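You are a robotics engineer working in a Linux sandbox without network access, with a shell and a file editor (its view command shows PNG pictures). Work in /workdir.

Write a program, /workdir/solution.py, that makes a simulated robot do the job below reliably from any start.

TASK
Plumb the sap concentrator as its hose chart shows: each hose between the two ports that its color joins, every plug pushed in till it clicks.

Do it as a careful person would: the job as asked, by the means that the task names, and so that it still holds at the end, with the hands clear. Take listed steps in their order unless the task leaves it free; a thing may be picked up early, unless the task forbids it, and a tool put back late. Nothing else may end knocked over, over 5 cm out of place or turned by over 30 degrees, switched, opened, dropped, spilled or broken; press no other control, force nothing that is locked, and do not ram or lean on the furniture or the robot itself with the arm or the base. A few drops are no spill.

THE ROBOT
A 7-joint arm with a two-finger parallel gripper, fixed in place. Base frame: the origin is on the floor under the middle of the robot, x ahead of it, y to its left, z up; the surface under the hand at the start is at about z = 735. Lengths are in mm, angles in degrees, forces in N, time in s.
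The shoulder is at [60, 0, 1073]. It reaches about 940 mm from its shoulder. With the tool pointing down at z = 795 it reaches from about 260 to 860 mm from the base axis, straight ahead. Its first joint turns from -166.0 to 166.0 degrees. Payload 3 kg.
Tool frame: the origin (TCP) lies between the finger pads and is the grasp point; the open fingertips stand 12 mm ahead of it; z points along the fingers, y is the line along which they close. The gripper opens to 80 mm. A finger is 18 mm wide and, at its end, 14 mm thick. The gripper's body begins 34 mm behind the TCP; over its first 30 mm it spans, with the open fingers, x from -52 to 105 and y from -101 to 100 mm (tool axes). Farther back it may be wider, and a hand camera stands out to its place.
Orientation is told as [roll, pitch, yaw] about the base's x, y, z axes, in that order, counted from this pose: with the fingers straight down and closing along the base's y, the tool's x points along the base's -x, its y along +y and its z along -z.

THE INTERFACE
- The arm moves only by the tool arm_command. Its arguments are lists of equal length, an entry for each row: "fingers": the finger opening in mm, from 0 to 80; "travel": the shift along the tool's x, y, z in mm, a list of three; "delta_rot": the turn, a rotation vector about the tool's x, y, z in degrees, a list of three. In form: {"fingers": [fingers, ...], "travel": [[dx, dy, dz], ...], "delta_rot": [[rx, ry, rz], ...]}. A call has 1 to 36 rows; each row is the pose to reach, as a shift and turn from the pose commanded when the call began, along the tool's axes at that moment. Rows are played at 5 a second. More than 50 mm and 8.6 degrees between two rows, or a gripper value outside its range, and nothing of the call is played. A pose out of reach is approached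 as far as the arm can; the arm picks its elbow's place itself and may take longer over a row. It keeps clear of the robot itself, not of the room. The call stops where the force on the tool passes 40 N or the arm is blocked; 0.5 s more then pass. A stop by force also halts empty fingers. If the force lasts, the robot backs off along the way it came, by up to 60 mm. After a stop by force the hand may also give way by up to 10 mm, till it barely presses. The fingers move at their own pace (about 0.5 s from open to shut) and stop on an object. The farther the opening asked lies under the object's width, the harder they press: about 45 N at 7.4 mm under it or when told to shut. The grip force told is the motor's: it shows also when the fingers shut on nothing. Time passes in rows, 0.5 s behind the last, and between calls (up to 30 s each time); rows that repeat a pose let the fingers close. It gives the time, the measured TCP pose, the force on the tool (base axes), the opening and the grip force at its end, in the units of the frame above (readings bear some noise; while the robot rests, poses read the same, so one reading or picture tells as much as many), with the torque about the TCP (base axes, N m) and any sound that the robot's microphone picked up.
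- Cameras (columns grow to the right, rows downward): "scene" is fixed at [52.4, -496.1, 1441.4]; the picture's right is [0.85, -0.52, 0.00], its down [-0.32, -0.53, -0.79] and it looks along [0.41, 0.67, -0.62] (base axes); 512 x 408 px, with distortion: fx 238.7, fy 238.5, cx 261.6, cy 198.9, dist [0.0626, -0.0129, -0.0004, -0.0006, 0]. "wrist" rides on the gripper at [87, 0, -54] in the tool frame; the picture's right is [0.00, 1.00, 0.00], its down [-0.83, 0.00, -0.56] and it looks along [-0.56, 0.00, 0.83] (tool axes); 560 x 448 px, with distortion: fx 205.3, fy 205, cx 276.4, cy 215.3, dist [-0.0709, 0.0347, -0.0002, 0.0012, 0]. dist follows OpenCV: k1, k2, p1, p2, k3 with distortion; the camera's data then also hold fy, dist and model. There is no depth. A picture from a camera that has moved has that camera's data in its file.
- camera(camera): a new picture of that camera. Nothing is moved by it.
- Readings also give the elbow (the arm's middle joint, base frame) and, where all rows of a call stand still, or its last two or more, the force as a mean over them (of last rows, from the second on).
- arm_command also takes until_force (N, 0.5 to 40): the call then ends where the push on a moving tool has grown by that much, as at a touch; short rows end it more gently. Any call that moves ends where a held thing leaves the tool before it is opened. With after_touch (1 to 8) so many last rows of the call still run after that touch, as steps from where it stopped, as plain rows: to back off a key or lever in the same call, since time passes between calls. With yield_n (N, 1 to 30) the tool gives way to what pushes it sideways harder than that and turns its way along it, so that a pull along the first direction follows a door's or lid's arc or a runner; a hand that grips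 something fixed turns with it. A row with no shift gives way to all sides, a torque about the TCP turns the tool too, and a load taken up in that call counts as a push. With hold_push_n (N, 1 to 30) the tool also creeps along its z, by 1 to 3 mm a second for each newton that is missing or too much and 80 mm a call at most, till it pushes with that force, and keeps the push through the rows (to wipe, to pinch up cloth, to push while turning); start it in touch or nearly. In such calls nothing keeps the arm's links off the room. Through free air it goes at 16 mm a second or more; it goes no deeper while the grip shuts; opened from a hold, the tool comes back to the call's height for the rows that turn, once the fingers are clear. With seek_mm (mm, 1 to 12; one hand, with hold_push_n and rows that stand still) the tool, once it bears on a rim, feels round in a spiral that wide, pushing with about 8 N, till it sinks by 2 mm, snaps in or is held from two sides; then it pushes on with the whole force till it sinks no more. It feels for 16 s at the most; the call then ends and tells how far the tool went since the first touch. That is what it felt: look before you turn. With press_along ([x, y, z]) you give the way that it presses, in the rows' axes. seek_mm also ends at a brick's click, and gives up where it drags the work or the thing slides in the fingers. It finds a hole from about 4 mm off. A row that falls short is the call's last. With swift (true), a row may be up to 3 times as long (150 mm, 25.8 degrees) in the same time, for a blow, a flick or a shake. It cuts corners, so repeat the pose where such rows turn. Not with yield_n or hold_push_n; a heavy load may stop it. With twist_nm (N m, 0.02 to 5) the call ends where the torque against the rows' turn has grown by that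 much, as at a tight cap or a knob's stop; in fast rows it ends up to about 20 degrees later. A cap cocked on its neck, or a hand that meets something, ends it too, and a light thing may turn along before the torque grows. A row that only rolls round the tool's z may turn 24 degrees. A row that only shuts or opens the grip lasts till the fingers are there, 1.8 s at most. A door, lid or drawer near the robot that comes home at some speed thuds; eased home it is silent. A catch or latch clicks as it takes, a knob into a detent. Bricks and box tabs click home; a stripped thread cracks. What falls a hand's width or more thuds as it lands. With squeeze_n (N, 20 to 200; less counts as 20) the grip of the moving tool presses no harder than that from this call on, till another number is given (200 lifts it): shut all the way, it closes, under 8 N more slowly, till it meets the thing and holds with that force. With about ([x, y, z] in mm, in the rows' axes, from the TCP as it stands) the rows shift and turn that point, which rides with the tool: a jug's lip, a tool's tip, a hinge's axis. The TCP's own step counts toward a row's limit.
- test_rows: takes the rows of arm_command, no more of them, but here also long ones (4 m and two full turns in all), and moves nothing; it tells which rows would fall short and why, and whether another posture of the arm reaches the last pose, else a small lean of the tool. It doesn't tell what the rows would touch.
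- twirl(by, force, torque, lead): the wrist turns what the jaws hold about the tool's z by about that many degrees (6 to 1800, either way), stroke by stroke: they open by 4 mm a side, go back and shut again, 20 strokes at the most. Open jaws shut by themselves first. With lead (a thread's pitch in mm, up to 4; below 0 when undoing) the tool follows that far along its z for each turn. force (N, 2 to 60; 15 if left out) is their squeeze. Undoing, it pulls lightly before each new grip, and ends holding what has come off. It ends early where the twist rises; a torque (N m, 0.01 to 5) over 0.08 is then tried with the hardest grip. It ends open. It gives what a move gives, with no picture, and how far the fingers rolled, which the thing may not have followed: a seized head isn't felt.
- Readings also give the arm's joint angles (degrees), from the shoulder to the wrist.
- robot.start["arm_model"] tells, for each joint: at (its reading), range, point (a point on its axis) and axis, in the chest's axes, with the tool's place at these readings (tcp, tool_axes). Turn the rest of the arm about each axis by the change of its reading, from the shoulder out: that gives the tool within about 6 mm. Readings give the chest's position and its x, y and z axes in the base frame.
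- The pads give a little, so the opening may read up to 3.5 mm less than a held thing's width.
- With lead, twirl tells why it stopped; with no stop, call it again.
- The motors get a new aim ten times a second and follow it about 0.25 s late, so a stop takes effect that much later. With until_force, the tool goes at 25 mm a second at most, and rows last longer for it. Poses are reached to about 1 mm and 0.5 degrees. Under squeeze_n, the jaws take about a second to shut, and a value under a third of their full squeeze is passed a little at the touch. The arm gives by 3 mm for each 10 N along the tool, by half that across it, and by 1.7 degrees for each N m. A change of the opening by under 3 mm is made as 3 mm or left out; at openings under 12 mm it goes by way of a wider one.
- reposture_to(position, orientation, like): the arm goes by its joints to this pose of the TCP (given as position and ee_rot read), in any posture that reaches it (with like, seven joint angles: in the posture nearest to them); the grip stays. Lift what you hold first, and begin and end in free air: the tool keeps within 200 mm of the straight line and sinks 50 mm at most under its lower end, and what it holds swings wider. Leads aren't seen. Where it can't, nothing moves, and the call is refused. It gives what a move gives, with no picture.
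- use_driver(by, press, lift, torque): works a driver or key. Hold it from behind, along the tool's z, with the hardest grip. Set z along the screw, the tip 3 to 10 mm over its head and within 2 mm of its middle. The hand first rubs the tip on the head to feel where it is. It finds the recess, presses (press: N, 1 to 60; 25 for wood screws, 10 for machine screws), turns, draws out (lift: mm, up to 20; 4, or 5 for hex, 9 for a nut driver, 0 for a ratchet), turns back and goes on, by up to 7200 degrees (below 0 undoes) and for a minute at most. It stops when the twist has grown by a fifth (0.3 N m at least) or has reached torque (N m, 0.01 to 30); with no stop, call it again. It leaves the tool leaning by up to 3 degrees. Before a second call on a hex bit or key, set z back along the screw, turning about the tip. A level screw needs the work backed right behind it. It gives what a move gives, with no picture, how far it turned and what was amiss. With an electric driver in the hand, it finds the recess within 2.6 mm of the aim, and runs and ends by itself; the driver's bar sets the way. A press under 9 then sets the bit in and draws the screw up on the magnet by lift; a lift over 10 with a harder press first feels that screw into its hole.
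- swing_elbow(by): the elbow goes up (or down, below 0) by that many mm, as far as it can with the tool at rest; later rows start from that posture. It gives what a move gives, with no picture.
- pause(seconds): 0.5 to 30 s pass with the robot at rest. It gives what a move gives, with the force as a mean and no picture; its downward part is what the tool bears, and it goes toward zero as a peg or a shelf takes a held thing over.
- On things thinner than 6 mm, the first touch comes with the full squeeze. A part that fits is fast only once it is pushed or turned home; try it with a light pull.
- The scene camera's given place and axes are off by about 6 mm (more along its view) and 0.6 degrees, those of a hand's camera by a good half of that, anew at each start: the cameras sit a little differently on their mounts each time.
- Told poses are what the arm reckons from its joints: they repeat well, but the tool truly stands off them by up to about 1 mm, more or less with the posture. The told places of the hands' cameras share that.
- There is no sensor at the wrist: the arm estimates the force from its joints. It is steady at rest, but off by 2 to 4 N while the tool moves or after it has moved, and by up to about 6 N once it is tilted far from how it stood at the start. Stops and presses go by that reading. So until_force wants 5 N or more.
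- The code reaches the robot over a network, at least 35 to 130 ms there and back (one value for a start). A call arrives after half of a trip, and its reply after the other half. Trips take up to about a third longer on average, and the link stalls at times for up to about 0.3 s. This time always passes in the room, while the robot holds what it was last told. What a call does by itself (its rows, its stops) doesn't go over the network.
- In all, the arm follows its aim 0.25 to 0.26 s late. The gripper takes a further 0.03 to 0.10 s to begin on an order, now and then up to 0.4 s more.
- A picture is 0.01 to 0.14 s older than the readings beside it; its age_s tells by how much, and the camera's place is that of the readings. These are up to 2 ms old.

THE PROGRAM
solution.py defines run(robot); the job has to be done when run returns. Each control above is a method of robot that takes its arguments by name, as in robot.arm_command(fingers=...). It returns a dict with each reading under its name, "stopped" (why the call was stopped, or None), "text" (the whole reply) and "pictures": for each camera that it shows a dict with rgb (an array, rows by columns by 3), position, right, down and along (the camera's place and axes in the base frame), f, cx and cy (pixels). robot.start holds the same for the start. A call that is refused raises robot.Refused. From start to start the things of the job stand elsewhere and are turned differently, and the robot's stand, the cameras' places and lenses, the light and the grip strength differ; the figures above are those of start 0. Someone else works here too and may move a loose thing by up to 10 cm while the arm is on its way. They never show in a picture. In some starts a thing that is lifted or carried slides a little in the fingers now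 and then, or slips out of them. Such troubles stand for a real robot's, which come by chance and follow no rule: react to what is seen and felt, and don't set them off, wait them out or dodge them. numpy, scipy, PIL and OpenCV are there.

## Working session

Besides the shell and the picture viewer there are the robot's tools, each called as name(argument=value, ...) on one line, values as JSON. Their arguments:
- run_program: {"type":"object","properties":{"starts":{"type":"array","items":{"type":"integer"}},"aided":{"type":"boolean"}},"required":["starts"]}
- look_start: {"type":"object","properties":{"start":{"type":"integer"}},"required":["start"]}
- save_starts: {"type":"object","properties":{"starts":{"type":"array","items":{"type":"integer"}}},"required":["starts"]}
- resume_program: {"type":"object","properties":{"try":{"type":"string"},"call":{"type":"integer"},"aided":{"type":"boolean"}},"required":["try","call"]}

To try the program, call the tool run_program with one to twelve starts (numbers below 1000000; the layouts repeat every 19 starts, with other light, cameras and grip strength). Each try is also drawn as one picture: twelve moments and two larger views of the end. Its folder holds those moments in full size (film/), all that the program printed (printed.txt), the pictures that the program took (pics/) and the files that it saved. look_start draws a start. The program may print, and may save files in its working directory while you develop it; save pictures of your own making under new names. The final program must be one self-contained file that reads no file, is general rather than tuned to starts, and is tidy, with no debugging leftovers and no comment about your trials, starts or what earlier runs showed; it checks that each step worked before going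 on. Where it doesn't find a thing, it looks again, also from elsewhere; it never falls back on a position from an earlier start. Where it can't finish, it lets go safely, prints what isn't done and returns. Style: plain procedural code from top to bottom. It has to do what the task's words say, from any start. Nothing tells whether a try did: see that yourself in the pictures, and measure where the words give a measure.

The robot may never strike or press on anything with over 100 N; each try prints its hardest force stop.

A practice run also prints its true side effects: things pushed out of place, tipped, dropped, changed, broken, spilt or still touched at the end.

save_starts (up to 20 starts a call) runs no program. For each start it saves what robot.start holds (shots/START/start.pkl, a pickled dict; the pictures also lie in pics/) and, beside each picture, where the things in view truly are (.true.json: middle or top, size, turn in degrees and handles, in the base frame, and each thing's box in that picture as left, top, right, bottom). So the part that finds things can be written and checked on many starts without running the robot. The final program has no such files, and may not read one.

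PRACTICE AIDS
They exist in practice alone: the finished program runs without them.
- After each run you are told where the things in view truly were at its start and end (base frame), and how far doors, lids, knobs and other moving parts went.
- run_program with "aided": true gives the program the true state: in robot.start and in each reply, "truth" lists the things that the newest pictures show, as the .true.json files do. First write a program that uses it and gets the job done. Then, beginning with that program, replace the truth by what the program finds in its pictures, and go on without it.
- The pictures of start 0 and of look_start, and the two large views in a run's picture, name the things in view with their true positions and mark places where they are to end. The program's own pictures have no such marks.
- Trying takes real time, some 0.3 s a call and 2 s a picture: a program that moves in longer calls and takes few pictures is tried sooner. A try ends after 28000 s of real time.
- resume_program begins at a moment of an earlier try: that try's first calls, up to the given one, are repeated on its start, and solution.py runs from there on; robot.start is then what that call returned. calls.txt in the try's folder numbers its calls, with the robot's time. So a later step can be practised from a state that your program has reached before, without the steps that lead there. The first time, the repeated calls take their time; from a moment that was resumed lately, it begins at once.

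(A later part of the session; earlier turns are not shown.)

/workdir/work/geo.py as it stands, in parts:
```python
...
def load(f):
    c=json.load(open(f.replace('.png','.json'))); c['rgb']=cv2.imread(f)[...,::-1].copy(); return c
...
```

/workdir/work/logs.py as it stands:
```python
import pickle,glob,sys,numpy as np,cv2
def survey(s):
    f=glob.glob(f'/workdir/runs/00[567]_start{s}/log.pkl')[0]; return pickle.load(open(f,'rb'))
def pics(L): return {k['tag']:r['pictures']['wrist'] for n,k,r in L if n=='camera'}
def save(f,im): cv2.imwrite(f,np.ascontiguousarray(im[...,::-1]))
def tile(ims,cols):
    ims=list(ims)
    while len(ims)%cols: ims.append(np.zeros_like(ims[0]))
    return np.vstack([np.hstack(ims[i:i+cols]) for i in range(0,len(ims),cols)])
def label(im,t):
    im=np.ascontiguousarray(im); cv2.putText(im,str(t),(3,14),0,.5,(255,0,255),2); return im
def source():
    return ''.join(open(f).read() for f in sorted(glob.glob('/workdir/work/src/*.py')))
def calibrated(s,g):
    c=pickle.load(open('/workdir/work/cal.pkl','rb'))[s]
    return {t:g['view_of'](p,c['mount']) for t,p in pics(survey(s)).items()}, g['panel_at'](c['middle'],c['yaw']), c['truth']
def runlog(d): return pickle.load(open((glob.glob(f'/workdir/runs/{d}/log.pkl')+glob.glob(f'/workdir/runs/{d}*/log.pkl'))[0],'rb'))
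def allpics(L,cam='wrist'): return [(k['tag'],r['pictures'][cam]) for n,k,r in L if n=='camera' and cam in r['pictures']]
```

run_program(starts=[1000,1001,1002,1003,1004,1005,1006,1007,1008,1009,1010,1011], aided=false)

```text
start 1000: the program ran to its end; ended at 392 s after 244 calls; force stops 0; side effects: none; picture: runs/045_start1000/film.png
truly, at the start (base frame, mm): white hose middle [347.0, 539.0, 750.0]; white hose plug middle [279.0, 510.0, 766.0], turned -50.0 degrees; white hose plug middle [326.0, 455.0, 766.0], turned -50.0 degrees; yellow hose middle [433.0, 444.0, 751.0]; yellow hose plug middle [362.0, 413.0, 766.0], turned -50.0 degrees; yellow hose plug middle [408.0, 358.0, 766.0], turned -50.0 degrees; green hose middle [519.0, 348.0, 751.0]; green hose plug middle [445.0, 315.0, 766.0], turned -50.0 degrees; green hose plug middle [491.0, 260.0, 766.0], turned -50.0 degrees; blue hose middle [613.0, 243.0, 751.0]; blue hose plug middle [527.0, 217.0, 766.0], turned -49.0 degrees; blue hose plug middle [574.0, 162.0, 766.0], turned -50.0 degrees; red hose middle [696.0, 146.0, 751.0]; red hose plug middle [611.0, 120.0, 766.0], turned -50.0 degrees; red hose plug middle [657.0, 65.0, 766.0], turned -50.0 degrees; hose rest middle [464.0, 285.0, 748.0], turned -50.0 degrees
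truly, at the end (base frame, mm): white hose middle [260.0, 462.0, 765.0]; white hose plug middle [208.0, 427.0, 766.0], turned -7.0 degrees; white hose plug middle [290.0, 345.0, 766.0], turned -7.0 degrees; yellow hose middle [312.0, 418.0, 771.0]; yellow hose plug middle [252.0, 383.0, 766.0], turned -7.0 degrees; yellow hose plug middle [335.0, 301.0, 766.0], turned -23.0 degrees; green hose middle [432.0, 301.0, 771.0]; green hose plug middle [372.0, 263.0, 766.0], turned -8.0 degrees; green hose plug middle [454.0, 181.0, 766.0], turned -7.0 degrees; blue hose middle [505.0, 228.0, 774.0]; blue hose plug middle [416.0, 219.0, 766.0], turned -7.0 degrees; blue hose plug middle [536.0, 99.0, 766.0], turned -7.0 degrees; red hose middle [602.0, 152.0, 770.0]; red hose plug middle [495.0, 140.0, 766.0], turned -58.0 degrees; red hose plug middle [581.0, 55.0, 766.0], turned -51.0 degrees; hose rest middle [463.0, 286.0, 748.0], turned -50.0 degrees
All ten plugs have clicked into their ports.

start 1001: the program ran to its end; ended at 403 s after 240 calls; force stops 0; side effects: none; picture: runs/045_start1001/film.png
truly, at the start (base frame, mm): white hose middle [302.0, 682.0, 751.0]; white hose plug middle [223.0, 639.0, 766.0], turned -38.0 degrees; white hose plug middle [280.0, 595.0, 766.0], turned -38.0 degrees; yellow hose middle [412.0, 592.0, 751.0]; yellow hose plug middle [325.0, 561.0, 766.0], turned -38.0 degrees; yellow hose plug middle [382.0, 517.0, 766.0], turned -38.0 degrees; green hose middle [511.0, 510.0, 751.0]; green hose plug middle [426.0, 483.0, 766.0], turned -37.0 degrees; green hose plug middle [483.0, 439.0, 766.0], turned -38.0 degrees; blue hose middle [608.0, 426.0, 750.0]; blue hose plug middle [528.0, 405.0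, 766.0], turned -37.0 degrees; blue hose plug middle [585.0, 361.0, 766.0], turned -37.0 degrees; red hose middle [704.0, 342.0, 752.0]; red hose plug middle [629.0, 327.0, 766.0], turned -37.0 degrees; red hose plug middle [686.0, 283.0, 766.0], turned -37.0 degrees
truly, at the end (base frame, mm): white hose middle [275.0, 603.0, 769.0]; white hose plug middle [208.0, 568.0, 766.0], turned -7.0 degrees; white hose plug middle [289.0, 486.0, 766.0], turned 9.0 degrees; yellow hose middle [327.0, 555.0, 773.0]; yellow hose plug middle [251.0, 525.0, 766.0], turned -5.0 degrees; yellow hose plug middle [334.0, 442.0, 766.0], turned -7.0 degrees; green hose middle [449.0, 430.0, 771.0]; green hose plug middle [372.0, 404.0, 766.0], turned -7.0 degrees; green hose plug middle [454.0, 322.0, 766.0], turned -7.0 degrees; blue hose middle [502.0, 359.0, 763.0]; blue hose plug middle [416.0, 360.0, 766.0], turned -7.0 degrees; blue hose plug middle [536.0, 240.0, 766.0], turned -6.0 degrees; red hose middle [601.0, 251.0, 754.0]; red hose plug middle [496.0, 279.0, 766.0], turned -100.0 degrees; red hose plug middle [581.0, 197.0, 766.0], turned -43.0 degrees; hose rest middle [452.0, 457.0, 748.0], turned -38.0 degrees
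All ten plugs have clicked into their ports.

start 1002: the program ran to its end; ended at 505 s after 313 calls; force stops 0; side effects: none; picture: runs/045_start1002/film.png
truly, at the start (base frame, mm): white hose middle [257.0, 545.0, 768.0]; white hose plug middle [224.0, 533.0, 744.0], turned 100.0 degrees; white hose plug middle [318.0, 477.0, 766.0], turned -20.0 degrees; yellow hose middle [443.0, 468.0, 751.0]; yellow hose plug middle [359.0, 435.0, 766.0], turned -45.0 degrees; yellow hose plug middle [410.0, 384.0, 766.0], turned -45.0 degrees; green hose middle [533.0, 377.0, 751.0]; green hose plug middle [450.0, 345.0, 766.0], turned -45.0 degrees; green hose plug middle [501.0, 294.0, 766.0], turned -45.0 degrees; blue hose middle [624.0, 287.0, 751.0]; blue hose plug middle [540.0, 254.0, 766.0], turned -45.0 degrees; blue hose plug middle [591.0, 203.0, 766.0], turned -45.0 degrees; red hose middle [714.0, 196.0, 751.0]; red hose plug middle [631.0, 164.0, 766.0], turned -45.0 degrees; red hose plug middle [682.0, 113.0, 766.0], turned -45.0 degrees
truly, at the end (base frame, mm): white hose middle [261.0, 440.0, 777.0]; white hose plug middle [244.0, 453.0, 766.0], turned -159.0 degrees; white hose plug middle [326.0, 380.0, 766.0], turned -18.0 degrees; yellow hose middle [407.0, 405.0, 771.0]; yellow hose plug middle [291.0, 414.0, 766.0], turned -83.0 degrees; yellow hose plug middle [373.0, 332.0, 766.0], turned -83.0 degrees; green hose middle [528.0, 283.0, 774.0]; green hose plug middle [411.0, 294.0, 766.0], turned -79.0 degrees; green hose plug middle [493.0, 212.0, 766.0], turned -83.0 degrees; blue hose middle [584.0, 222.0, 772.0]; blue hose plug middle [455.0, 250.0, 766.0], turned -83.0 degrees; blue hose plug middle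 [575.0, 130.0, 766.0], turned -82.0 degrees; red hose middle [650.0, 157.0, 770.0]; red hose plug middle [531.0, 172.0, 766.0], turned -98.0 degrees; red hose plug middle [618.0, 87.0, 766.0], turned -82.0 degrees; hose rest middle [471.0, 317.0, 748.0], turned -45.0 degrees
All ten plugs have clicked into their ports.

start 1003: the program ran to its end; ended at 413 s after 249 calls; force stops 0; side effects: none; picture: runs/045_start1003/film.png
truly, at the start (base frame, mm): white hose middle [404.0, 683.0, 751.0]; white hose plug middle [323.0, 651.0, 766.0], turned -41.0 degrees; white hose plug middle [377.0, 604.0, 766.0], turned -41.0 degrees; yellow hose middle [498.0, 596.0, 750.0]; yellow hose plug middle [419.0, 567.0, 766.0], turned -41.0 degrees; yellow hose plug middle [474.0, 519.0, 766.0], turned -42.0 degrees; green hose middle [592.0, 509.0, 750.0]; green hose plug middle [516.0, 482.0, 766.0], turned -41.0 degrees; green hose plug middle [570.0, 435.0, 766.0], turned -41.0 degrees; blue hose middle [685.0, 422.0, 751.0]; blue hose plug middle [612.0, 398.0, 766.0], turned -41.0 degrees; blue hose plug middle [666.0, 350.0, 766.0], turned -42.0 degrees; red hose middle [785.0, 326.0, 753.0]; red hose plug middle [708.0, 313.0, 766.0], turned -41.0 degrees; red hose plug middle [762.0, 266.0, 766.0], turned -42.0 degrees
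truly, at the end (base frame, mm): white hose middle [337.0, 605.0, 765.0]; white hose plug middle [278.0, 568.0, 766.0], turned -7.0 degrees; white hose plug middle [360.0, 486.0, 766.0], turned -7.0 degrees; yellow hose middle [391.0, 555.0, 771.0]; yellow hose plug middle [322.0, 524.0, 766.0], turned -7.0 degrees; yellow hose plug middle [405.0, 442.0, 766.0], turned -11.0 degrees; green hose middle [506.0, 433.0, 770.0]; green hose plug middle [442.0, 404.0, 766.0], turned -3.0 degrees; green hose plug middle [525.0, 322.0, 766.0], turned -7.0 degrees; blue hose middle [566.0, 362.0, 764.0]; blue hose plug middle [487.0, 360.0, 766.0], turned -6.0 degrees; blue hose plug middle [607.0, 240.0, 766.0], turned -7.0 degrees; red hose middle [673.0, 256.0, 753.0]; red hose plug middle [567.0, 279.0, 766.0], turned -94.0 degrees; red hose plug middle [652.0, 197.0, 766.0], turned -43.0 degrees; hose rest middle [539.0, 450.0, 748.0], turned -40.0 degrees
All ten plugs have clicked into their ports.

start 1004: the program ran to its end; ended at 391 s after 242 calls; force stops 0; side effects: none; picture: runs/045_start1004/film.png
truly, at the start (base frame, mm): white hose middle [337.0, 760.0, 750.0]; white hose plug middle [258.0, 739.0, 766.0], turned -47.0 degrees; white hose plug middle [306.0, 686.0, 766.0], turned -48.0 degrees; yellow hose middle [425.0, 667.0, 750.0]; yellow hose plug middle [344.0, 645.0, 766.0], turned -47.0 degrees; yellow hose plug middle [393.0, 592.0, 766.0], turned -48.0 degrees; green hose middle [513.0, 575.0, 751.0]; green hose plug middle [431.0, 551.0, 766.0], turned -47.0 degrees; green hose plug middle [479.0, 498.0, 766.0], turned -48.0 degrees; blue hose middle [601.0, 481.0, 751.0]; blue hose plug middle [517.0,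 456.0, 766.0], turned -47.0 degrees; blue hose plug middle [566.0, 403.0, 766.0], turned -47.0 degrees; red hose middle [688.0, 388.0, 751.0]; red hose plug middle [604.0, 362.0, 766.0], turned -47.0 degrees; red hose plug middle [652.0, 309.0, 766.0], turned -47.0 degrees; hose rest middle [451.0, 521.0, 748.0], turned -47.0 degrees
truly, at the end (base frame, mm): white hose middle [270.0, 671.0, 768.0]; white hose plug middle [208.0, 639.0, 766.0], turned -7.0 degrees; white hose plug middle [290.0, 557.0, 766.0], turned -3.0 degrees; yellow hose middle [317.0, 627.0, 771.0]; yellow hose plug middle [252.0, 595.0, 766.0], turned -7.0 degrees; yellow hose plug middle [334.0, 513.0, 766.0], turned -7.0 degrees; green hose middle [440.0, 508.0, 770.0]; green hose plug middle [372.0, 475.0, 766.0], turned -7.0 degrees; green hose plug middle [454.0, 393.0, 766.0], turned -7.0 degrees; blue hose middle [503.0, 440.0, 772.0]; blue hose plug middle [416.0, 431.0, 766.0], turned -7.0 degrees; blue hose plug middle [536.0, 311.0, 766.0], turned -7.0 degrees; red hose middle [605.0, 358.0, 771.0]; red hose plug middle [496.0, 352.0, 766.0], turned -71.0 degrees; red hose plug middle [581.0, 267.0, 766.0], turned -47.0 degrees; hose rest middle [452.0, 521.0, 748.0], turned -48.0 degrees
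All ten plugs have clicked into their ports.

start 1005: the program ran to its end; ended at 422 s after 243 calls; force stops 0; side effects: none; picture: runs/045_start1005/film.png
truly, at the start (base frame, mm): white hose middle [335.0, 753.0, 751.0]; white hose plug middle [256.0, 723.0, 766.0], turned -43.0 degrees; white hose plug middle [308.0, 673.0, 766.0], turned -43.0 degrees; yellow hose middle [427.0, 664.0, 750.0]; yellow hose plug middle [349.0, 635.0, 766.0], turned -43.0 degrees; yellow hose plug middle [402.0, 586.0, 766.0], turned -44.0 degrees; green hose middle [519.0, 576.0, 750.0]; green hose plug middle [442.0, 547.0, 766.0], turned -43.0 degrees; green hose plug middle [495.0, 498.0, 766.0], turned -44.0 degrees; blue hose middle [611.0, 487.0, 750.0]; blue hose plug middle [535.0, 460.0, 766.0], turned -43.0 degrees; blue hose plug middle [588.0, 410.0, 766.0], turned -43.0 degrees; red hose middle [703.0, 398.0, 750.0]; red hose plug middle [629.0, 372.0, 766.0], turned -43.0 degrees; red hose plug middle [681.0, 322.0, 766.0], turned -44.0 degrees
truly, at the end (base frame, mm): white hose middle [263.0, 676.0, 765.0]; white hose plug middle [208.0, 639.0, 766.0], turned -7.0 degrees; white hose plug middle [290.0, 557.0, 766.0], turned -6.0 degrees; yellow hose middle [315.0, 628.0, 771.0]; yellow hose plug middle [252.0, 595.0, 766.0], turned -7.0 degrees; yellow hose plug middle [334.0, 513.0, 766.0], turned -11.0 degrees; green hose middle [435.0, 508.0, 770.0]; green hose plug middle [372.0, 475.0, 766.0], turned -7.0 degrees; green hose plug middle [454.0, 393.0, 766.0], turned -6.0 degrees; blue hose middle [496.0, 439.0, 770.0]; blue hose plug middle [416.0, 431.0, 766.0], turned -6.0 degrees; blue hose plug middle [536.0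, 311.0, 766.0], turned -6.0 degrees; red hose middle [606.0, 344.0, 769.0]; red hose plug middle [496.0, 350.0, 766.0], turned -91.0 degrees; red hose plug middle [581.0, 267.0, 766.0], turned -44.0 degrees; hose rest middle [458.0, 516.0, 748.0], turned -42.0 degrees
All ten plugs have clicked into their ports.

start 1006: the program ran to its end; ended at 459 s after 264 calls; force stops 0; side effects: none; picture: runs/045_start1006/film.png
truly, at the start (base frame, mm): white hose middle [629.0, -211.0, 751.0]; white hose plug middle [597.0, -127.0, 766.0], turned -135.0 degrees; white hose plug middle [546.0, -178.0, 766.0], turned -135.0 degrees; yellow hose middle [539.0, -301.0, 751.0]; yellow hose plug middle [506.0, -218.0, 766.0], turned -135.0 degrees; yellow hose plug middle [455.0, -269.0, 766.0], turned -135.0 degrees; green hose middle [448.0, -392.0, 751.0]; green hose plug middle [416.0, -308.0, 766.0], turned -135.0 degrees; green hose plug middle [365.0, -359.0, 766.0], turned -135.0 degrees; blue hose middle [358.0, -482.0, 751.0]; blue hose plug middle [325.0, -399.0, 766.0], turned -135.0 degrees; blue hose plug middle [274.0, -450.0, 766.0], turned -135.0 degrees; red hose middle [207.0, -607.0, 756.0]; red hose plug middle [235.0, -490.0, 766.0], turned -144.0 degrees; red hose plug middle [87.0, -640.0, 745.0], turned -126.0 degrees; hose rest middle [387.0, -330.0, 748.0], turned -135.0 degrees
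truly, at the end (base frame, mm): white hose middle [568.0, -170.0, 769.0]; white hose plug middle [533.0, -102.0, 766.0], turned -97.0 degrees; white hose plug middle [451.0, -183.0, 766.0], turned -85.0 degrees; yellow hose middle [524.0, -215.0, 772.0]; yellow hose plug middle [489.0, -146.0, 766.0], turned -97.0 degrees; yellow hose plug middle [407.0, -228.0, 766.0], turned -97.0 degrees; green hose middle [403.0, -339.0, 769.0]; green hose plug middle [369.0, -266.0, 766.0], turned -97.0 degrees; green hose plug middle [287.0, -348.0, 766.0], turned -97.0 degrees; blue hose middle [334.0, -399.0, 772.0]; blue hose plug middle [325.0, -310.0, 766.0], turned -97.0 degrees; blue hose plug middle [205.0, -430.0, 766.0], turned -97.0 degrees; red hose middle [269.0, -470.0, 774.0]; red hose plug middle [249.0, -387.0, 766.0], turned -101.0 degrees; red hose plug middle [162.0, -470.0, 766.0], turned -71.0 degrees; hose rest middle [385.0, -333.0, 748.0], turned -135.0 degrees
All ten plugs have clicked into their ports.

start 1007: the program ran to its end; ended at 372 s after 239 calls; force stops 0; side effects: none; picture: runs/045_start1007/film.png
truly, at the start (base frame, mm): white hose middle [353.0, 646.0, 751.0]; white hose plug middle [268.0, 616.0, 766.0], turned -46.0 degrees; white hose plug middle [318.0, 564.0, 766.0], turned -48.0 degrees; yellow hose middle [441.0, 554.0, 751.0]; yellow hose plug middle [357.0, 523.0, 766.0], turned -46.0 degrees; yellow hose plug middle [406.0, 471.0, 766.0], turned -47.0 degrees; green hose middle [529.0, 461.0, 751.0]; green hose plug middle [445.0, 430.0, 766.0], turned -47.0 degrees; green hose plug middle [494.0, 378.0, 766.0], turned -47.0 degrees; blue hose middle [617.0, 368.0, 751.0]; blue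 hose plug middle [533.0, 337.0, 766.0], turned -47.0 degrees; blue hose plug middle [582.0, 285.0, 766.0], turned -47.0 degrees; red hose middle [705.0, 275.0, 751.0]; red hose plug middle [620.0, 244.0, 766.0], turned -47.0 degrees; red hose plug middle [670.0, 192.0, 766.0], turned -47.0 degrees; hose rest middle [466.0, 401.0, 748.0], turned -47.0 degrees
truly, at the end (base frame, mm): white hose middle [310.0, 568.0, 770.0]; white hose plug middle [243.0, 533.0, 766.0], turned -7.0 degrees; white hose plug middle [324.0, 451.0, 766.0], turned 9.0 degrees; yellow hose middle [356.0, 524.0, 773.0]; yellow hose plug middle [287.0, 489.0, 766.0], turned -8.0 degrees; yellow hose plug middle [369.0, 407.0, 766.0], turned -7.0 degrees; green hose middle [480.0, 403.0, 770.0]; green hose plug middle [407.0, 369.0, 766.0], turned -7.0 degrees; green hose plug middle [489.0, 287.0, 766.0], turned -7.0 degrees; blue hose middle [542.0, 333.0, 773.0]; blue hose plug middle [451.0, 325.0, 766.0], turned -7.0 degrees; blue hose plug middle [571.0, 205.0, 766.0], turned -7.0 degrees; red hose middle [638.0, 258.0, 769.0]; red hose plug middle [531.0, 246.0, 766.0], turned -63.0 degrees; red hose plug middle [617.0, 161.0, 766.0], turned -47.0 degrees; hose rest middle [464.0, 401.0, 748.0], turned -47.0 degrees
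All ten plugs have clicked into their ports.

start 1008: the program ran to its end; ended at 557 s after 366 calls; force stops 0; side effects: none; picture: runs/045_start1008/film.png
truly, at the start (base frame, mm): white hose middle [238.0, 668.0, 785.0]; white hose plug middle [152.0, 734.0, 743.0], turned -85.0 degrees; white hose plug middle [283.0, 583.0, 766.0], turned -32.0 degrees; yellow hose middle [407.0, 574.0, 751.0]; yellow hose plug middle [324.0, 542.0, 766.0], turned -45.0 degrees; yellow hose plug middle [375.0, 491.0, 766.0], turned -45.0 degrees; green hose middle [498.0, 484.0, 751.0]; green hose plug middle [414.0, 451.0, 766.0], turned -45.0 degrees; green hose plug middle [465.0, 400.0, 766.0], turned -45.0 degrees; blue hose middle [588.0, 393.0, 751.0]; blue hose plug middle [505.0, 361.0, 766.0], turned -45.0 degrees; blue hose plug middle [556.0, 310.0, 766.0], turned -45.0 degrees; red hose middle [679.0, 303.0, 751.0]; red hose plug middle [595.0, 270.0, 766.0], turned -45.0 degrees; red hose plug middle [646.0, 219.0, 766.0], turned -45.0 degrees; hose rest middle [436.0, 422.0, 748.0], turned -45.0 degrees
truly, at the end (base frame, mm): white hose middle [243.0, 513.0, 796.0]; white hose plug middle [211.0, 561.0, 766.0], turned -117.0 degrees; white hose plug middle [288.0, 486.0, 767.0], turned 16.0 degrees; yellow hose middle [372.0, 511.0, 770.0]; yellow hose plug middle [256.0, 520.0, 766.0], turned -82.0 degrees; yellow hose plug middle [338.0, 438.0, 766.0], turned -83.0 degrees; green hose middle [492.0, 389.0, 775.0]; green hose plug middle [376.0, 401.0, 766.0], turned -79.0 degrees; green hose plug middle [458.0, 318.0, 766.0], turned -83.0 degrees; blue hose middle [549.0, 327.0, 772.0]; blue hose plug middle [420.0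, 356.0, 766.0], turned -83.0 degrees; blue hose plug middle [540.0, 236.0, 766.0], turned -83.0 degrees; red hose middle [615.0, 262.0, 769.0]; red hose plug middle [496.0, 279.0, 766.0], turned -98.0 degrees; red hose plug middle [582.0, 194.0, 766.0], turned -83.0 degrees; hose rest middle [437.0, 419.0, 748.0], turned -45.0 degrees
All ten plugs have clicked into their ports.

start 1009: the program ran to its end; ended at 554 s after 327 calls; force stops 0; side effects: none; picture: runs/045_start1009/film.png
truly, at the start (base frame, mm): white hose middle [337.0, 624.0, 750.0]; white hose plug middle [258.0, 606.0, 766.0], turned -46.0 degrees; white hose plug middle [308.0, 554.0, 766.0], turned -46.0 degrees; yellow hose middle [427.0, 532.0, 751.0]; yellow hose plug middle [347.0, 514.0, 766.0], turned -46.0 degrees; yellow hose plug middle [397.0, 462.0, 766.0], turned -46.0 degrees; green hose middle [516.0, 441.0, 750.0]; green hose plug middle [436.0, 421.0, 766.0], turned -46.0 degrees; green hose plug middle [485.0, 369.0, 766.0], turned -46.0 degrees; blue hose middle [605.0, 349.0, 750.0]; blue hose plug middle [524.0, 329.0, 766.0], turned -46.0 degrees; blue hose plug middle [574.0, 277.0, 766.0], turned -46.0 degrees; red hose middle [694.0, 236.0, 769.0]; red hose plug middle [613.0, 236.0, 766.0], turned -50.0 degrees; red hose plug middle [694.0, 141.0, 745.0], turned -49.0 degrees; hose rest middle [457.0, 392.0, 748.0], turned -46.0 degrees
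truly, at the end (base frame, mm): white hose middle [271.0, 524.0, 764.0]; white hose plug middle [208.0, 497.0, 766.0], turned -7.0 degrees; white hose plug middle [290.0, 416.0, 766.0], turned -2.0 degrees; yellow hose middle [316.0, 483.0, 770.0]; yellow hose plug middle [252.0, 454.0, 766.0], turned -7.0 degrees; yellow hose plug middle [334.0, 371.0, 766.0], turned -7.0 degrees; green hose middle [439.0, 362.0, 769.0]; green hose plug middle [372.0, 333.0, 766.0], turned -7.0 degrees; green hose plug middle [454.0, 251.0, 766.0], turned -7.0 degrees; blue hose middle [505.0, 294.0, 770.0]; blue hose plug middle [416.0, 290.0, 766.0], turned -8.0 degrees; blue hose plug middle [536.0, 169.0, 766.0], turned -6.0 degrees; red hose middle [595.0, 217.0, 770.0]; red hose plug middle [496.0, 210.0, 766.0], turned -66.0 degrees; red hose plug middle [576.0, 127.0, 766.0], turned 18.0 degrees; hose rest middle [457.0, 394.0, 748.0], turned -47.0 degrees
A plug has slipped out of the fingers.
All ten plugs have clicked into their ports.

start 1010: the program ran to its end; ended at 407 s after 241 calls; force stops 0; side effects: none; picture: runs/045_start1010/film.png
truly, at the start (base frame, mm): white hose middle [231.0, 739.0, 769.0]; white hose plug middle [183.0, 741.0, 766.0], turned -54.0 degrees; white hose plug middle [226.0, 683.0, 766.0], turned -53.0 degrees; yellow hose middle [348.0, 662.0, 767.0]; yellow hose plug middle [259.0, 638.0, 766.0], turned -53.0 degrees; yellow hose plug middle [302.0, 580.0, 766.0], turned -54.0 degrees; green hose middle [412.0, 548.0, 750.0]; green hose plug middle [336.0, 535.0, 766.0], turned -53.0 degrees; green hose plug middle [378.0, 477.0, 766.0], turned -54.0 degrees; blue hose middle [495.0, 450.0, 751.0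]; blue hose plug middle [412.0, 432.0, 766.0], turned -53.0 degrees; blue hose plug middle [455.0, 374.0, 766.0], turned -53.0 degrees; red hose middle [575.0, 349.0, 751.0]; red hose plug middle [488.0, 329.0, 766.0], turned -53.0 degrees; red hose plug middle [531.0, 271.0, 766.0], turned -53.0 degrees; hose rest middle [353.0, 503.0, 748.0], turned -53.0 degrees
truly, at the end (base frame, mm): white hose middle [142.0, 612.0, 765.0]; white hose plug middle [100.0, 604.0, 766.0], turned 10.0 degrees; white hose plug middle [184.0, 522.0, 766.0], turned -7.0 degrees; yellow hose middle [213.0, 597.0, 767.0]; yellow hose plug middle [146.0, 560.0, 766.0], turned -7.0 degrees; yellow hose plug middle [228.0, 478.0, 766.0], turned -7.0 degrees; green hose middle [325.0, 468.0, 763.0]; green hose plug middle [266.0, 440.0, 766.0], turned -8.0 degrees; green hose plug middle [348.0, 357.0, 766.0], turned -7.0 degrees; blue hose middle [397.0, 403.0, 773.0]; blue hose plug middle [310.0, 396.0, 766.0], turned -7.0 degrees; blue hose plug middle [430.0, 276.0, 766.0], turned -7.0 degrees; red hose middle [502.0, 320.0, 771.0]; red hose plug middle [390.0, 316.0, 766.0], turned -79.0 degrees; red hose plug middle [476.0, 231.0, 766.0], turned -55.0 degrees; hose rest middle [351.0, 505.0, 748.0], turned -53.0 degrees
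All ten plugs have clicked into their ports.

start 1011: the program ran to its end; ended at 536 s after 336 calls; force stops 0; side effects: none; picture: runs/045_start1011/film.png
truly, at the start (base frame, mm): white hose middle [353.0, 623.0, 751.0]; white hose plug middle [244.0, 630.0, 745.0], turned -160.0 degrees; white hose plug middle [320.0, 545.0, 766.0], turned -50.0 degrees; yellow hose middle [443.0, 539.0, 751.0]; yellow hose plug middle [359.0, 506.0, 766.0], turned -45.0 degrees; yellow hose plug middle [410.0, 455.0, 766.0], turned -45.0 degrees; green hose middle [533.0, 448.0, 751.0]; green hose plug middle [450.0, 415.0, 766.0], turned -45.0 degrees; green hose plug middle [501.0, 365.0, 766.0], turned -45.0 degrees; blue hose middle [624.0, 358.0, 751.0]; blue hose plug middle [540.0, 325.0, 766.0], turned -45.0 degrees; blue hose plug middle [591.0, 274.0, 766.0], turned -45.0 degrees; red hose middle [714.0, 267.0, 751.0]; red hose plug middle [631.0, 234.0, 766.0], turned -45.0 degrees; red hose plug middle [682.0, 184.0, 766.0], turned -45.0 degrees; hose rest middle [472.0, 387.0, 748.0], turned -45.0 degrees
truly, at the end (base frame, mm): white hose middle [345.0, 537.0, 779.0]; white hose plug middle [248.0, 527.0, 766.0], turned -105.0 degrees; white hose plug middle [326.0, 450.0, 766.0], turned -24.0 degrees; yellow hose middle [407.0, 476.0, 771.0]; yellow hose plug middle [291.0, 485.0, 766.0], turned -83.0 degrees; yellow hose plug middle [373.0, 403.0, 766.0], turned -83.0 degrees; green hose middle [528.0, 354.0, 775.0]; green hose plug middle [411.0, 365.0, 766.0], turned -79.0 degrees; green hose plug middle [493.0, 283.0, 766.0], turned -83.0 degrees; blue hose middle [584.0, 292.0, 772.0]; blue hose plug middle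 [455.0, 321.0, 766.0], turned -83.0 degrees; blue hose plug middle [575.0, 201.0, 766.0], turned -82.0 degrees; red hose middle [650.0, 227.0, 770.0]; red hose plug middle [531.0, 243.0, 766.0], turned -99.0 degrees; red hose plug middle [618.0, 158.0, 766.0], turned -82.0 degrees; hose rest middle [473.0, 385.0, 748.0], turned -45.0 degrees
All ten plugs have clicked into their ports.
```

```bash
cd /workdir; cmp solution.py work/bak/final_045.py && echo same; ls runs/045_start1008 runs/045_start1008/film; ls runs/045_start1008/pics | wc -l; tail -75 runs/045_start1008/calls.txt | cut -c1-220
```

```text
same
runs/045_start1008:
calls.txt
film
film.png
pics
printed.txt
solution.py

runs/045_start1008/film:
00_0s.png
01_31s.png
02_58s.png
03_81s.png
04_109s.png
05_136s.png
06_182s.png
07_230s.png
08_300s.png
09_372s.png
10_461s.png
11_557s.png
182
292 427.8 s arm_command
293 429.4 s arm_command
294 429.4 s camera
295 434.1 s arm_command
296 437.9 s arm_command
297 438.9 s arm_command
298 442.8 s arm_command
299 443.8 s arm_command
300 449.5 s arm_command
301 450.4 s arm_command
302 453.3 s arm_command
303 459.9 s arm_command
304 461.4 s arm_command
305 465.1 s arm_command
306 467.1 s arm_command
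307 467.1 s camera
308 468.2 s arm_command
309 469.1 s arm_command
310 470.0 s arm_command
311 471.5 s arm_command
312 472.4 s arm_command
313 473.4 s arm_command
314 479.4 s arm_command
315 480.8 s arm_command
316 481.9 s arm_command
317 482.8 s arm_command
318 485.2 s arm_command
319 485.2 s camera
320 487.9 s arm_command
321 488.0 s camera
322 489.9 s arm_command
323 490.0 s camera
324 491.9 s arm_command
325 491.9 s camera
326 493.9 s arm_command
327 493.9 s camera
328 495.9 s arm_command
329 495.9 s camera
330 498.6 s arm_command
331 498.6 s camera
332 501.8 s arm_command
333 501.9 s camera
334 503.7 s arm_command
335 504.6 s arm_command
336 506.8 s arm_command
337 508.3 s arm_command
338 509.6 s arm_command
339 511.9 s arm_command
340 516.3 s arm_command
341 516.4 s camera
342 517.6 s arm_command
343 518.5 s arm_command
344 519.5 s arm_command
345 520.9 s arm_command
346 521.8 s arm_command
347 522.8 s arm_command
348 529.3 s arm_command
349 534.8 s arm_command
350 536.6 s arm_command
351 537.8 s arm_command
352 538.7 s arm_command
353 539.8 s arm_command
354 542.4 s arm_command
355 542.4 s camera
356 545.1 s arm_command
357 545.2 s camera
358 547.1 s arm_command
359 547.2 s camera
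360 549.1 s arm_command
361 549.1 s camera
362 551.1 s arm_command
363 551.1 s camera
364 553.1 s arm_command
365 553.1 s camera
366 556.9 s arm_command
```

View /workdir/runs/045_start1008/film.png

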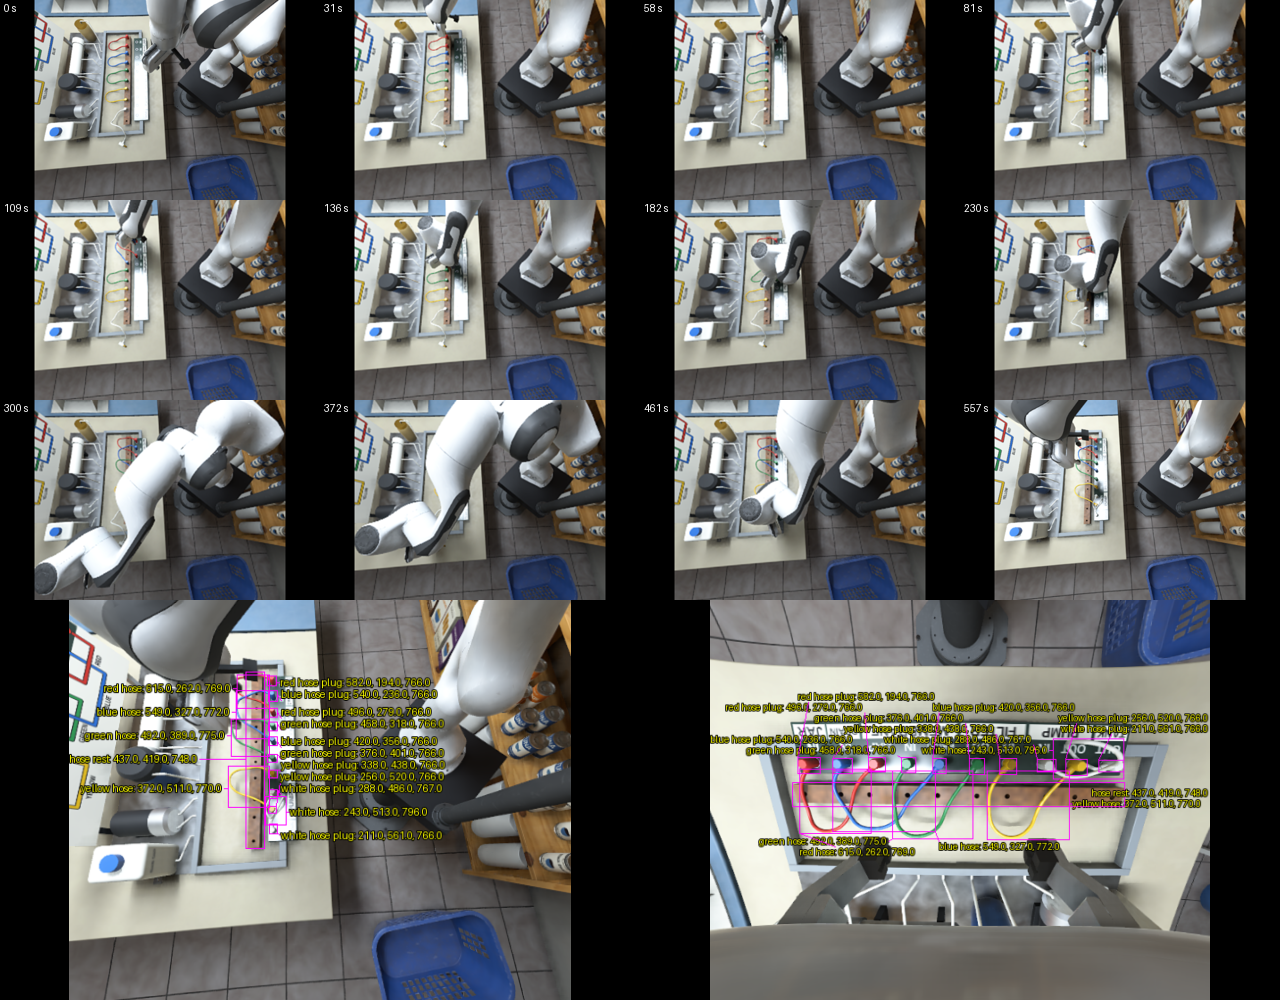

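```bash
cd /workdir/work; cat track.py; cat calls.py; python3 - <<'E'
import pickle,glob
for f in sorted(glob.glob('/workdir/runs/0[34]*_start*/log.pkl')):
    log=pickle.load(open(f,'rb'))
    t=None
    for m,kw,r in log[::-1]:
        if isinstance(r,dict) and r.get('truth'):
            t=r['truth'];break
    if f.endswith('044_start10/log.pkl'): print(t)
E
```

```text
import sys; sys.path.insert(0,'/workdir/work')
from logs import *
exec(source())
# track.py RUN name a b : true places of things in each picture
L=runlog(sys.argv[1]); c=L[0][1]; P=panel_at(c['middle'],c['yaw']); a,b=int(sys.argv[3]),int(sys.argv[4])
f=lambda p: np.round([(np.array(p)-P.middle)@P.u,(np.array(p)-P.middle)@P.v,p[2]-P.middle[2]]).astype(int).tolist()
for i,(n,k,r) in enumerate(L):
    if 'position' in r: at=r
    if not a<=i<=b: continue
    if n=='camera': print(i,f(at['position']),round(wrap(at['ee_rot'][2]-P.yaw-90)),at['wrist_force'],[(t['name'][:6],f(t['centre']),t.get('tilt'),round(wrap(t.get('yaw',0)-P.yaw))) for t in r.get('truth',[]) if any(x in t['name'] for x in sys.argv[2].split(','))])
import sys,re; sys.path.insert(0,'/workdir/work')
from logs import *
L=runlog(sys.argv[1]); a,b=int(sys.argv[2]),int(sys.argv[3])
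skip=('clock','position','ee_rot','wrist_force','moment','width','finger_f','joint','elbow','chest','stopped in','stops so','mean force')
for i,(n,k,r) in enumerate(L):
    if not a<=i<=b: continue
    if n=='camera': print(i,'cam',k['tag']); continue
    if 'position' not in r: print(i,n,r.get('text','')[:150]); continue
    o={q:w for q,w in k.items() if q not in('fingers','travel','delta_rot','tag','position','orientation','like')}
    ex=' '.join(l for l in r['text'].split('\n') if not l.startswith(skip))
    print(i,(len(k['fingers']),k['fingers'][-1],np.round(k['travel'][-1],1).tolist()) if n=='arm_command' else n,o or '',r['position'],r['ee_rot'],'w',r['width'],r['finger_force'],'F',r['wrist_force'],(r['stopped'] or '')[:70],ex[:130])
[{'name': 'white hose', 'centre': [255.0, 606.0, 768.0], 'corners': [[202.0, 647.0, 761.0], [288.0, 499.0, 773.0], [298.0, 589.0, 764.0], [228.0, 670.0, 767.0]], 'top_z': 774.0}, {'name': 'white hose plug', 'centre': [208.0, 568.0, 766.0], 'size': [17.0, 26.0, 50.0], 'yaw': -5.0, 'tilt': 0, 'foot_top_z': [741.0, 791.0]}, {'name': 'white hose plug', 'centre': [289.0, 486.0, 766.0], 'size': [17.0, 26.0, 50.0], 'yaw': 5.0, 'tilt': 0, 'foot_top_z': [741.0, 791.0]}, {'name': 'yellow hose', 'centre': [320.0, 556.0, 774.0], 'corners': [[295.0, 615.0, 776.0], [253.0, 536.0, 773.0], [335.0, 454.0, 773.0], [372.0, 543.0, 770.0]], 'top_z': 784.0}, {'name': 'yellow hose plug', 'centre': [252.0, 524.0, 766.0], 'size': [17.0, 26.0, 50.0], 'yaw': -7.0, 'tilt': 1, 'foot_top_z': [741.0, 792.0]}, {'name': 'yellow hose plug', 'centre': [333.0, 442.0, 766.0], 'size': [17.0, 26.0, 50.0], 'yaw': -7.0, 'tilt': 1, 'foot_top_z': [741.0, 791.0]}, {'name': 'green hose', 'centre': [442.0, 436.0, 771.0], 'corners': [[426.0, 496.0, 772.0], [373.0, 416.0, 773.0],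 [455.0, 334.0, 773.0], [495.0, 422.0, 768.0]], 'top_z': 776.0}, {'name': 'green hose plug', 'centre': [372.0, 404.0, 766.0], 'size': [17.0, 26.0, 50.0], 'yaw': -7.0, 'tilt': 0, 'foot_top_z': [741.0, 791.0]}, {'name': 'green hose plug', 'centre': [454.0, 322.0, 766.0], 'size': [17.0, 26.0, 50.0], 'yaw': -7.0, 'tilt': 1, 'foot_top_z': [741.0, 791.0]}, {'name': 'blue hose', 'centre': [505.0, 366.0, 771.0], 'corners': [[476.0, 428.0, 768.0], [416.0, 373.0, 773.0], [537.0, 253.0, 773.0], [560.0, 340.0, 768.0]], 'top_z': 779.0}, {'name': 'blue hose plug', 'centre': [415.0, 360.0, 766.0], 'size': [17.0, 26.0, 50.0], 'yaw': -5.0, 'tilt': 0, 'foot_top_z': [741.0, 791.0]}, {'name': 'blue hose plug', 'centre': [536.0, 240.0, 766.0], 'size': [17.0, 26.0, 50.0], 'yaw': -7.0, 'tilt': 0, 'foot_top_z': [741.0, 791.0]}, {'name': 'red hose', 'centre': [614.0, 258.0, 764.0], 'corners': [[589.0, 299.0, 764.0], [508.0, 281.0, 773.0], [590.0, 205.0, 774.0], [680.0, 239.0, 755.0]], 'top_z': 775.0}, {'name': 'red hose plug', 'centre': [496.0, 280.0, 766.0], 'size': [17.0, 26.0, 50.0], 'yaw': -83.0, 'tilt': 1, 'foot_top_z': [741.0, 791.0]}, {'name': 'red hose plug', 'centre': [581.0, 196.0, 767.0], 'size': [17.0, 26.0, 50.0], 'yaw': -46.0, 'tilt': 0, 'foot_top_z': [742.0, 792.0]}, {'name': 'hose rest', 'centre': [442.0, 447.0, 748.0], 'size': [624.0, 36.0, 26.0], 'yaw': -45.0, 'tilt': 0, 'foot_top_z': [735.0, 761.0]}]
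```

```bash
cd /workdir/work; python3 - <<'E'
import pickle,glob,collections
import numpy as np
cnt=collections.Counter()
for f in sorted(glob.glob('/workdir/runs/0[34]*_start*/log.pkl')):
    log=pickle.load(open(f,'rb'))
    hist=[(i,[p for p in r['truth'] if p['name'].endswith('plug')]) for i,(m,kw,r) in enumerate(log) if isinstance(r,dict) and r.get('truth')]
    if not hist: continue
    last={}
    for i,ps in hist[-7:]:
        for p in ps:
            last[(p['name'],round(p['centre'][0]/25),round(p['centre'][1]/25))]=p
    for k,p in last.items():
        cnt[p['centre'][2]]+=1
        if 766<p['centre'][2]<770:
            h=[(i,q['centre'][2],q['yaw'],q['tilt']) for i,ps in hist for q in ps if q['name']==p['name'] and np.hypot(q['centre'][0]-p['centre'][0],q['centre'][1]-p['centre'][1])<12]
            ch=[x for j,x in enumerate(h) if j==0 or x[1]!=h[j-1][1]]
            print(f.split('/')[-2],p['name'],p['centre'],p['foot_top_z'],len(log),ch)
print(sorted(cnt.items()))
E
python3 calls.py 044_start10 215 240 | cut -c1-330
```

```text
030_start33 white hose plug [241.0, 453.0, 768.0] [743.0, 793.0] 60 [(0, 766.0, -58.0, 1), (29, 767.0, -132.0, 0), (49, 768.0, 147.0, 1)]
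030_start33 white hose plug [315.0, 475.0, 767.0] [741.0, 792.0] 60 [(0, 767.0, -8.0, 3), (28, 766.0, 18.0, 2), (29, 767.0, 11.0, 3)]
031_start33 white hose plug [327.0, 380.0, 767.0] [742.0, 792.0] 258 [(106, 817.0, -55.0, 2), (111, 808.0, -55.0, 4), (112, 810.0, -55.0, 4), (113, 809.0, -55.0, 5), (114, 793.0, -55.0, 4), (117, 766.0, -55.0, 1), (145, 767.0, -47.0, 1)]
031_start33 white hose plug [240.0, 454.0, 768.0] [742.0, 793.0] 258 [(145, 829.0, -7.0, 2), (146, 830.0, -7.0, 1), (148, 808.0, -7.0, 1), (149, 806.0, -7.0, 1), (151, 790.0, -7.0, 1), (152, 789.0, -7.0, 1), (154, 772.0, -7.0, 1), (155, 771.0, -7.0, 2), (156, 770.0, -6.0, 2), (157, 772.0, -6.0, 1), (182, 797.0, 2.0, 1), (183, 835.0, 2.0, 1), (184, 836.0, 150.0, 1), (186, 812.0, 150.0, 1), (188, 811.0, 150.0, 1), (189, 795.0, 150.0, 1), (190, 794.0, 150.0, 1), (192, 768.0, 150.0, 1), (193, 767.0, 152.0, 1), (194, 768.0, 152.0, 1)]
036_start79 green hose plug [348.0, 357.0, 768.0] [742.0, 793.0] 400 [(162, 829.0, -12.0, 0), (164, 805.0, -12.0, 0), (165, 806.0, -12.0, 0), (167, 790.0, -12.0, 0), (168, 789.0, -12.0, 1), (169, 788.0, -12.0, 0), (170, 768.0, -12.0, 1)]
044_start10 red hose plug [581.0, 196.0, 767.0] [742.0, 792.0] 267 [(217, 829.0, -43.0, 0), (219, 805.0, -43.0, 0), (220, 806.0, -43.0, 0), (222, 789.0, -43.0, 0), (225, 771.0, -43.0, 1), (226, 767.0, -44.0, 0)]
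[(766.0, 412), (767.0, 3), (768.0, 3)]
215 (4, 0.0, [-0.1, -0.7, -26.2]) {'yield_n': 2} [655.7, 249.0, 807.5] [-0.2, -0.1, 44.5] w 16.6 46.6 F [0.6, 0.2, -0.3]  
216 (3, 0.0, [-0.1, -0.1, -38.4]) {'until_force': 18} [655.7, 249.3, 845.2] [-0.2, -0.1, 44.5] w 16.6 46.9 F [0.6, -0.9, -1.5]  
217 (4, 0.0, [95.4, 14.2, -0.2]) {'until_force': 18} [578.5, 192.0, 845.5] [0.1, 0.1, 46.9] w 16.6 46.8 F [2.7, 0.7, -0.1]  
218 cam pick red
219 (3, 0.0, [-0.4, -1.3, 23.9])  [579.3, 191.8, 821.2] [0.1, 0.1, 46.9] w 16.6 46.9 F [1.5, -1.2, 1.4]  
220 (2, 0.0, [0.3, 0.1, -0.9])  [579.2, 190.6, 822.3] [0.2, -0.1, 47.2] w 16.6 47.0 F [1.4, -1.0, -0.3]  
221 (2, 0.0, [-0.6, 0.9, 0.2])  [578.7, 192.2, 822.4] [0.2, -0.1, 47.2] w 16.6 46.7 F [2.0, -0.7, 0.5]  
222 (3, 0.0, [0.2, -0.7, 17.3]) {'until_force': 7} [579.4, 191.7, 805.0] [-0.2, -0.3, 47.1] w 16.6 46.5 F [2.3, -0.6, 1.4]  
223 (2, 0.0, [0.3, 0.3, -0.1]) {'until_force': 7} [578.5, 191.7, 805.0] [0.3, 0.0, 47.1] w 16.6 47.7 F [2.5, -0.4, 0.9]  
224 (2, 0.0, [-0.3, -0.4, -0.1]) {'until_force': 7} [579.5, 191.2, 804.7] [0.3, 0.0, 47.1] w 16.6 47.0 F [2.1, -1.2, 0.5]  
225 (2, 0.0, [0.0, 0.0, 0.0]) {'hold_push_n': 30, 'seek_mm': 4, 'press_along': [4.336808689942018e-19, -0.0052359638314195805, 0.9999862922474269]} [577.1, 192.6, 786.6] [0.5, 0.4, 47.1] w 16.6 47.1 F [0.2, -1.9, 4.0] stopped in row 2: it sank and bears again, or is held from two sides;  the tool went since the first touch: [-2.
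226 (25, 0.0, [0.0, 0.0, 0.0]) {'hold_push_n': 30, 'yield_n': 2, 'press_along': [-0.006981260297961554, -0.008726322838859494, 0.9999375546974744]} [576.4, 192.5, 782.3] [-0.5, -0.5, 45.5] w 16.6 46.9 F [-1.1, -3.8, 30.6]  heard: snap
227 (3, 31.0, [0.0, 0.0, 0.0])  [576.4, 192.5, 782.3] [-0.5, -0.5, 45.5] w 30.6 0.1 F [0.1, -1.7, 1.7]  
228 (3, 31.0, [0.0, 0.0, -35.0])  [572.7, 192.3, 803.4] [0.1, 0.2, 45.5] w 30.6 0.0 F [0.5, 0.2, -1.2]  
229 (2, 31.0, [-2.4, -2.2, -13.9])  [575.8, 192.4, 817.1] [-0.6, -0.1, 45.5] w 30.6 0.0 F [2.0, -0.9, -0.9]  
230 (3, 31.0, [-0.1, -0.2, -28.6])  [576.0, 192.0, 845.1] [-0.6, -0.2, 45.4] w 30.6 0.0 F [2.3, -0.3, -0.9]  
231 (6, 31.0, [-171.5, 55.3, -9.0])  [656.2, 353.4, 854.5] [-0.2, 0.0, 44.8] w 30.6 0.1 F [1.5, -1.8, 0.1]  
232 cam port 9 True d19.8
233 (7, 31.0, [76.7, 2.1, 15.0])  [601.0, 300.4, 840.2] [-0.1, -0.2, 5.9] w 30.6 0.1 F [2.4, 0.3, 0.3]  
234 cam above 0.70 1.00
235 (3, 31.0, [-1.0, -1.4, 23.7]) {'until_force': 15} [601.6, 299.8, 816.1] [-0.1, -0.2, 6.0] w 30.6 0.0 F [1.6, -0.5, 0.3]  
236 (2, 31.0, [-0.3, -0.4, -1.1]) {'until_force': 15} [602.7, 298.4, 817.3] [0.1, 0.3, 6.0] w 30.6 0.1 F [1.1, -1.2, -0.6]  
237 (2, 31.0, [0.6, 1.1, 0.1]) {'until_force': 15} [601.6, 299.9, 817.5] [-0.1, -0.2, 6.0] w 30.6 0.0 F [1.3, -1.5, 0.3]  
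238 (4, 31.0, [-0.2, -0.4, 35.3]) {'until_force': 9} [601.8, 299.8, 782.4] [-0.1, 0.0, 6.0] w 30.6 0.0 F [1.9, -0.9, 1.9]  
239 (4, 0.0, [0.0, 0.0, 0.0])  [602.1, 299.8, 782.5] [-0.1, -0.1, 6.0] w 16.6 46.9 F [1.6, -0.1, 3.0]  
240 (4, 0.0, [-0.1, 0.4, -26.3]) {'yield_n': 2} [602.3, 300.1, 806.7] [-0.1, 0.0, 6.0] w 16.6 47.2 F [1.3, -1.0, -0.4]  
```

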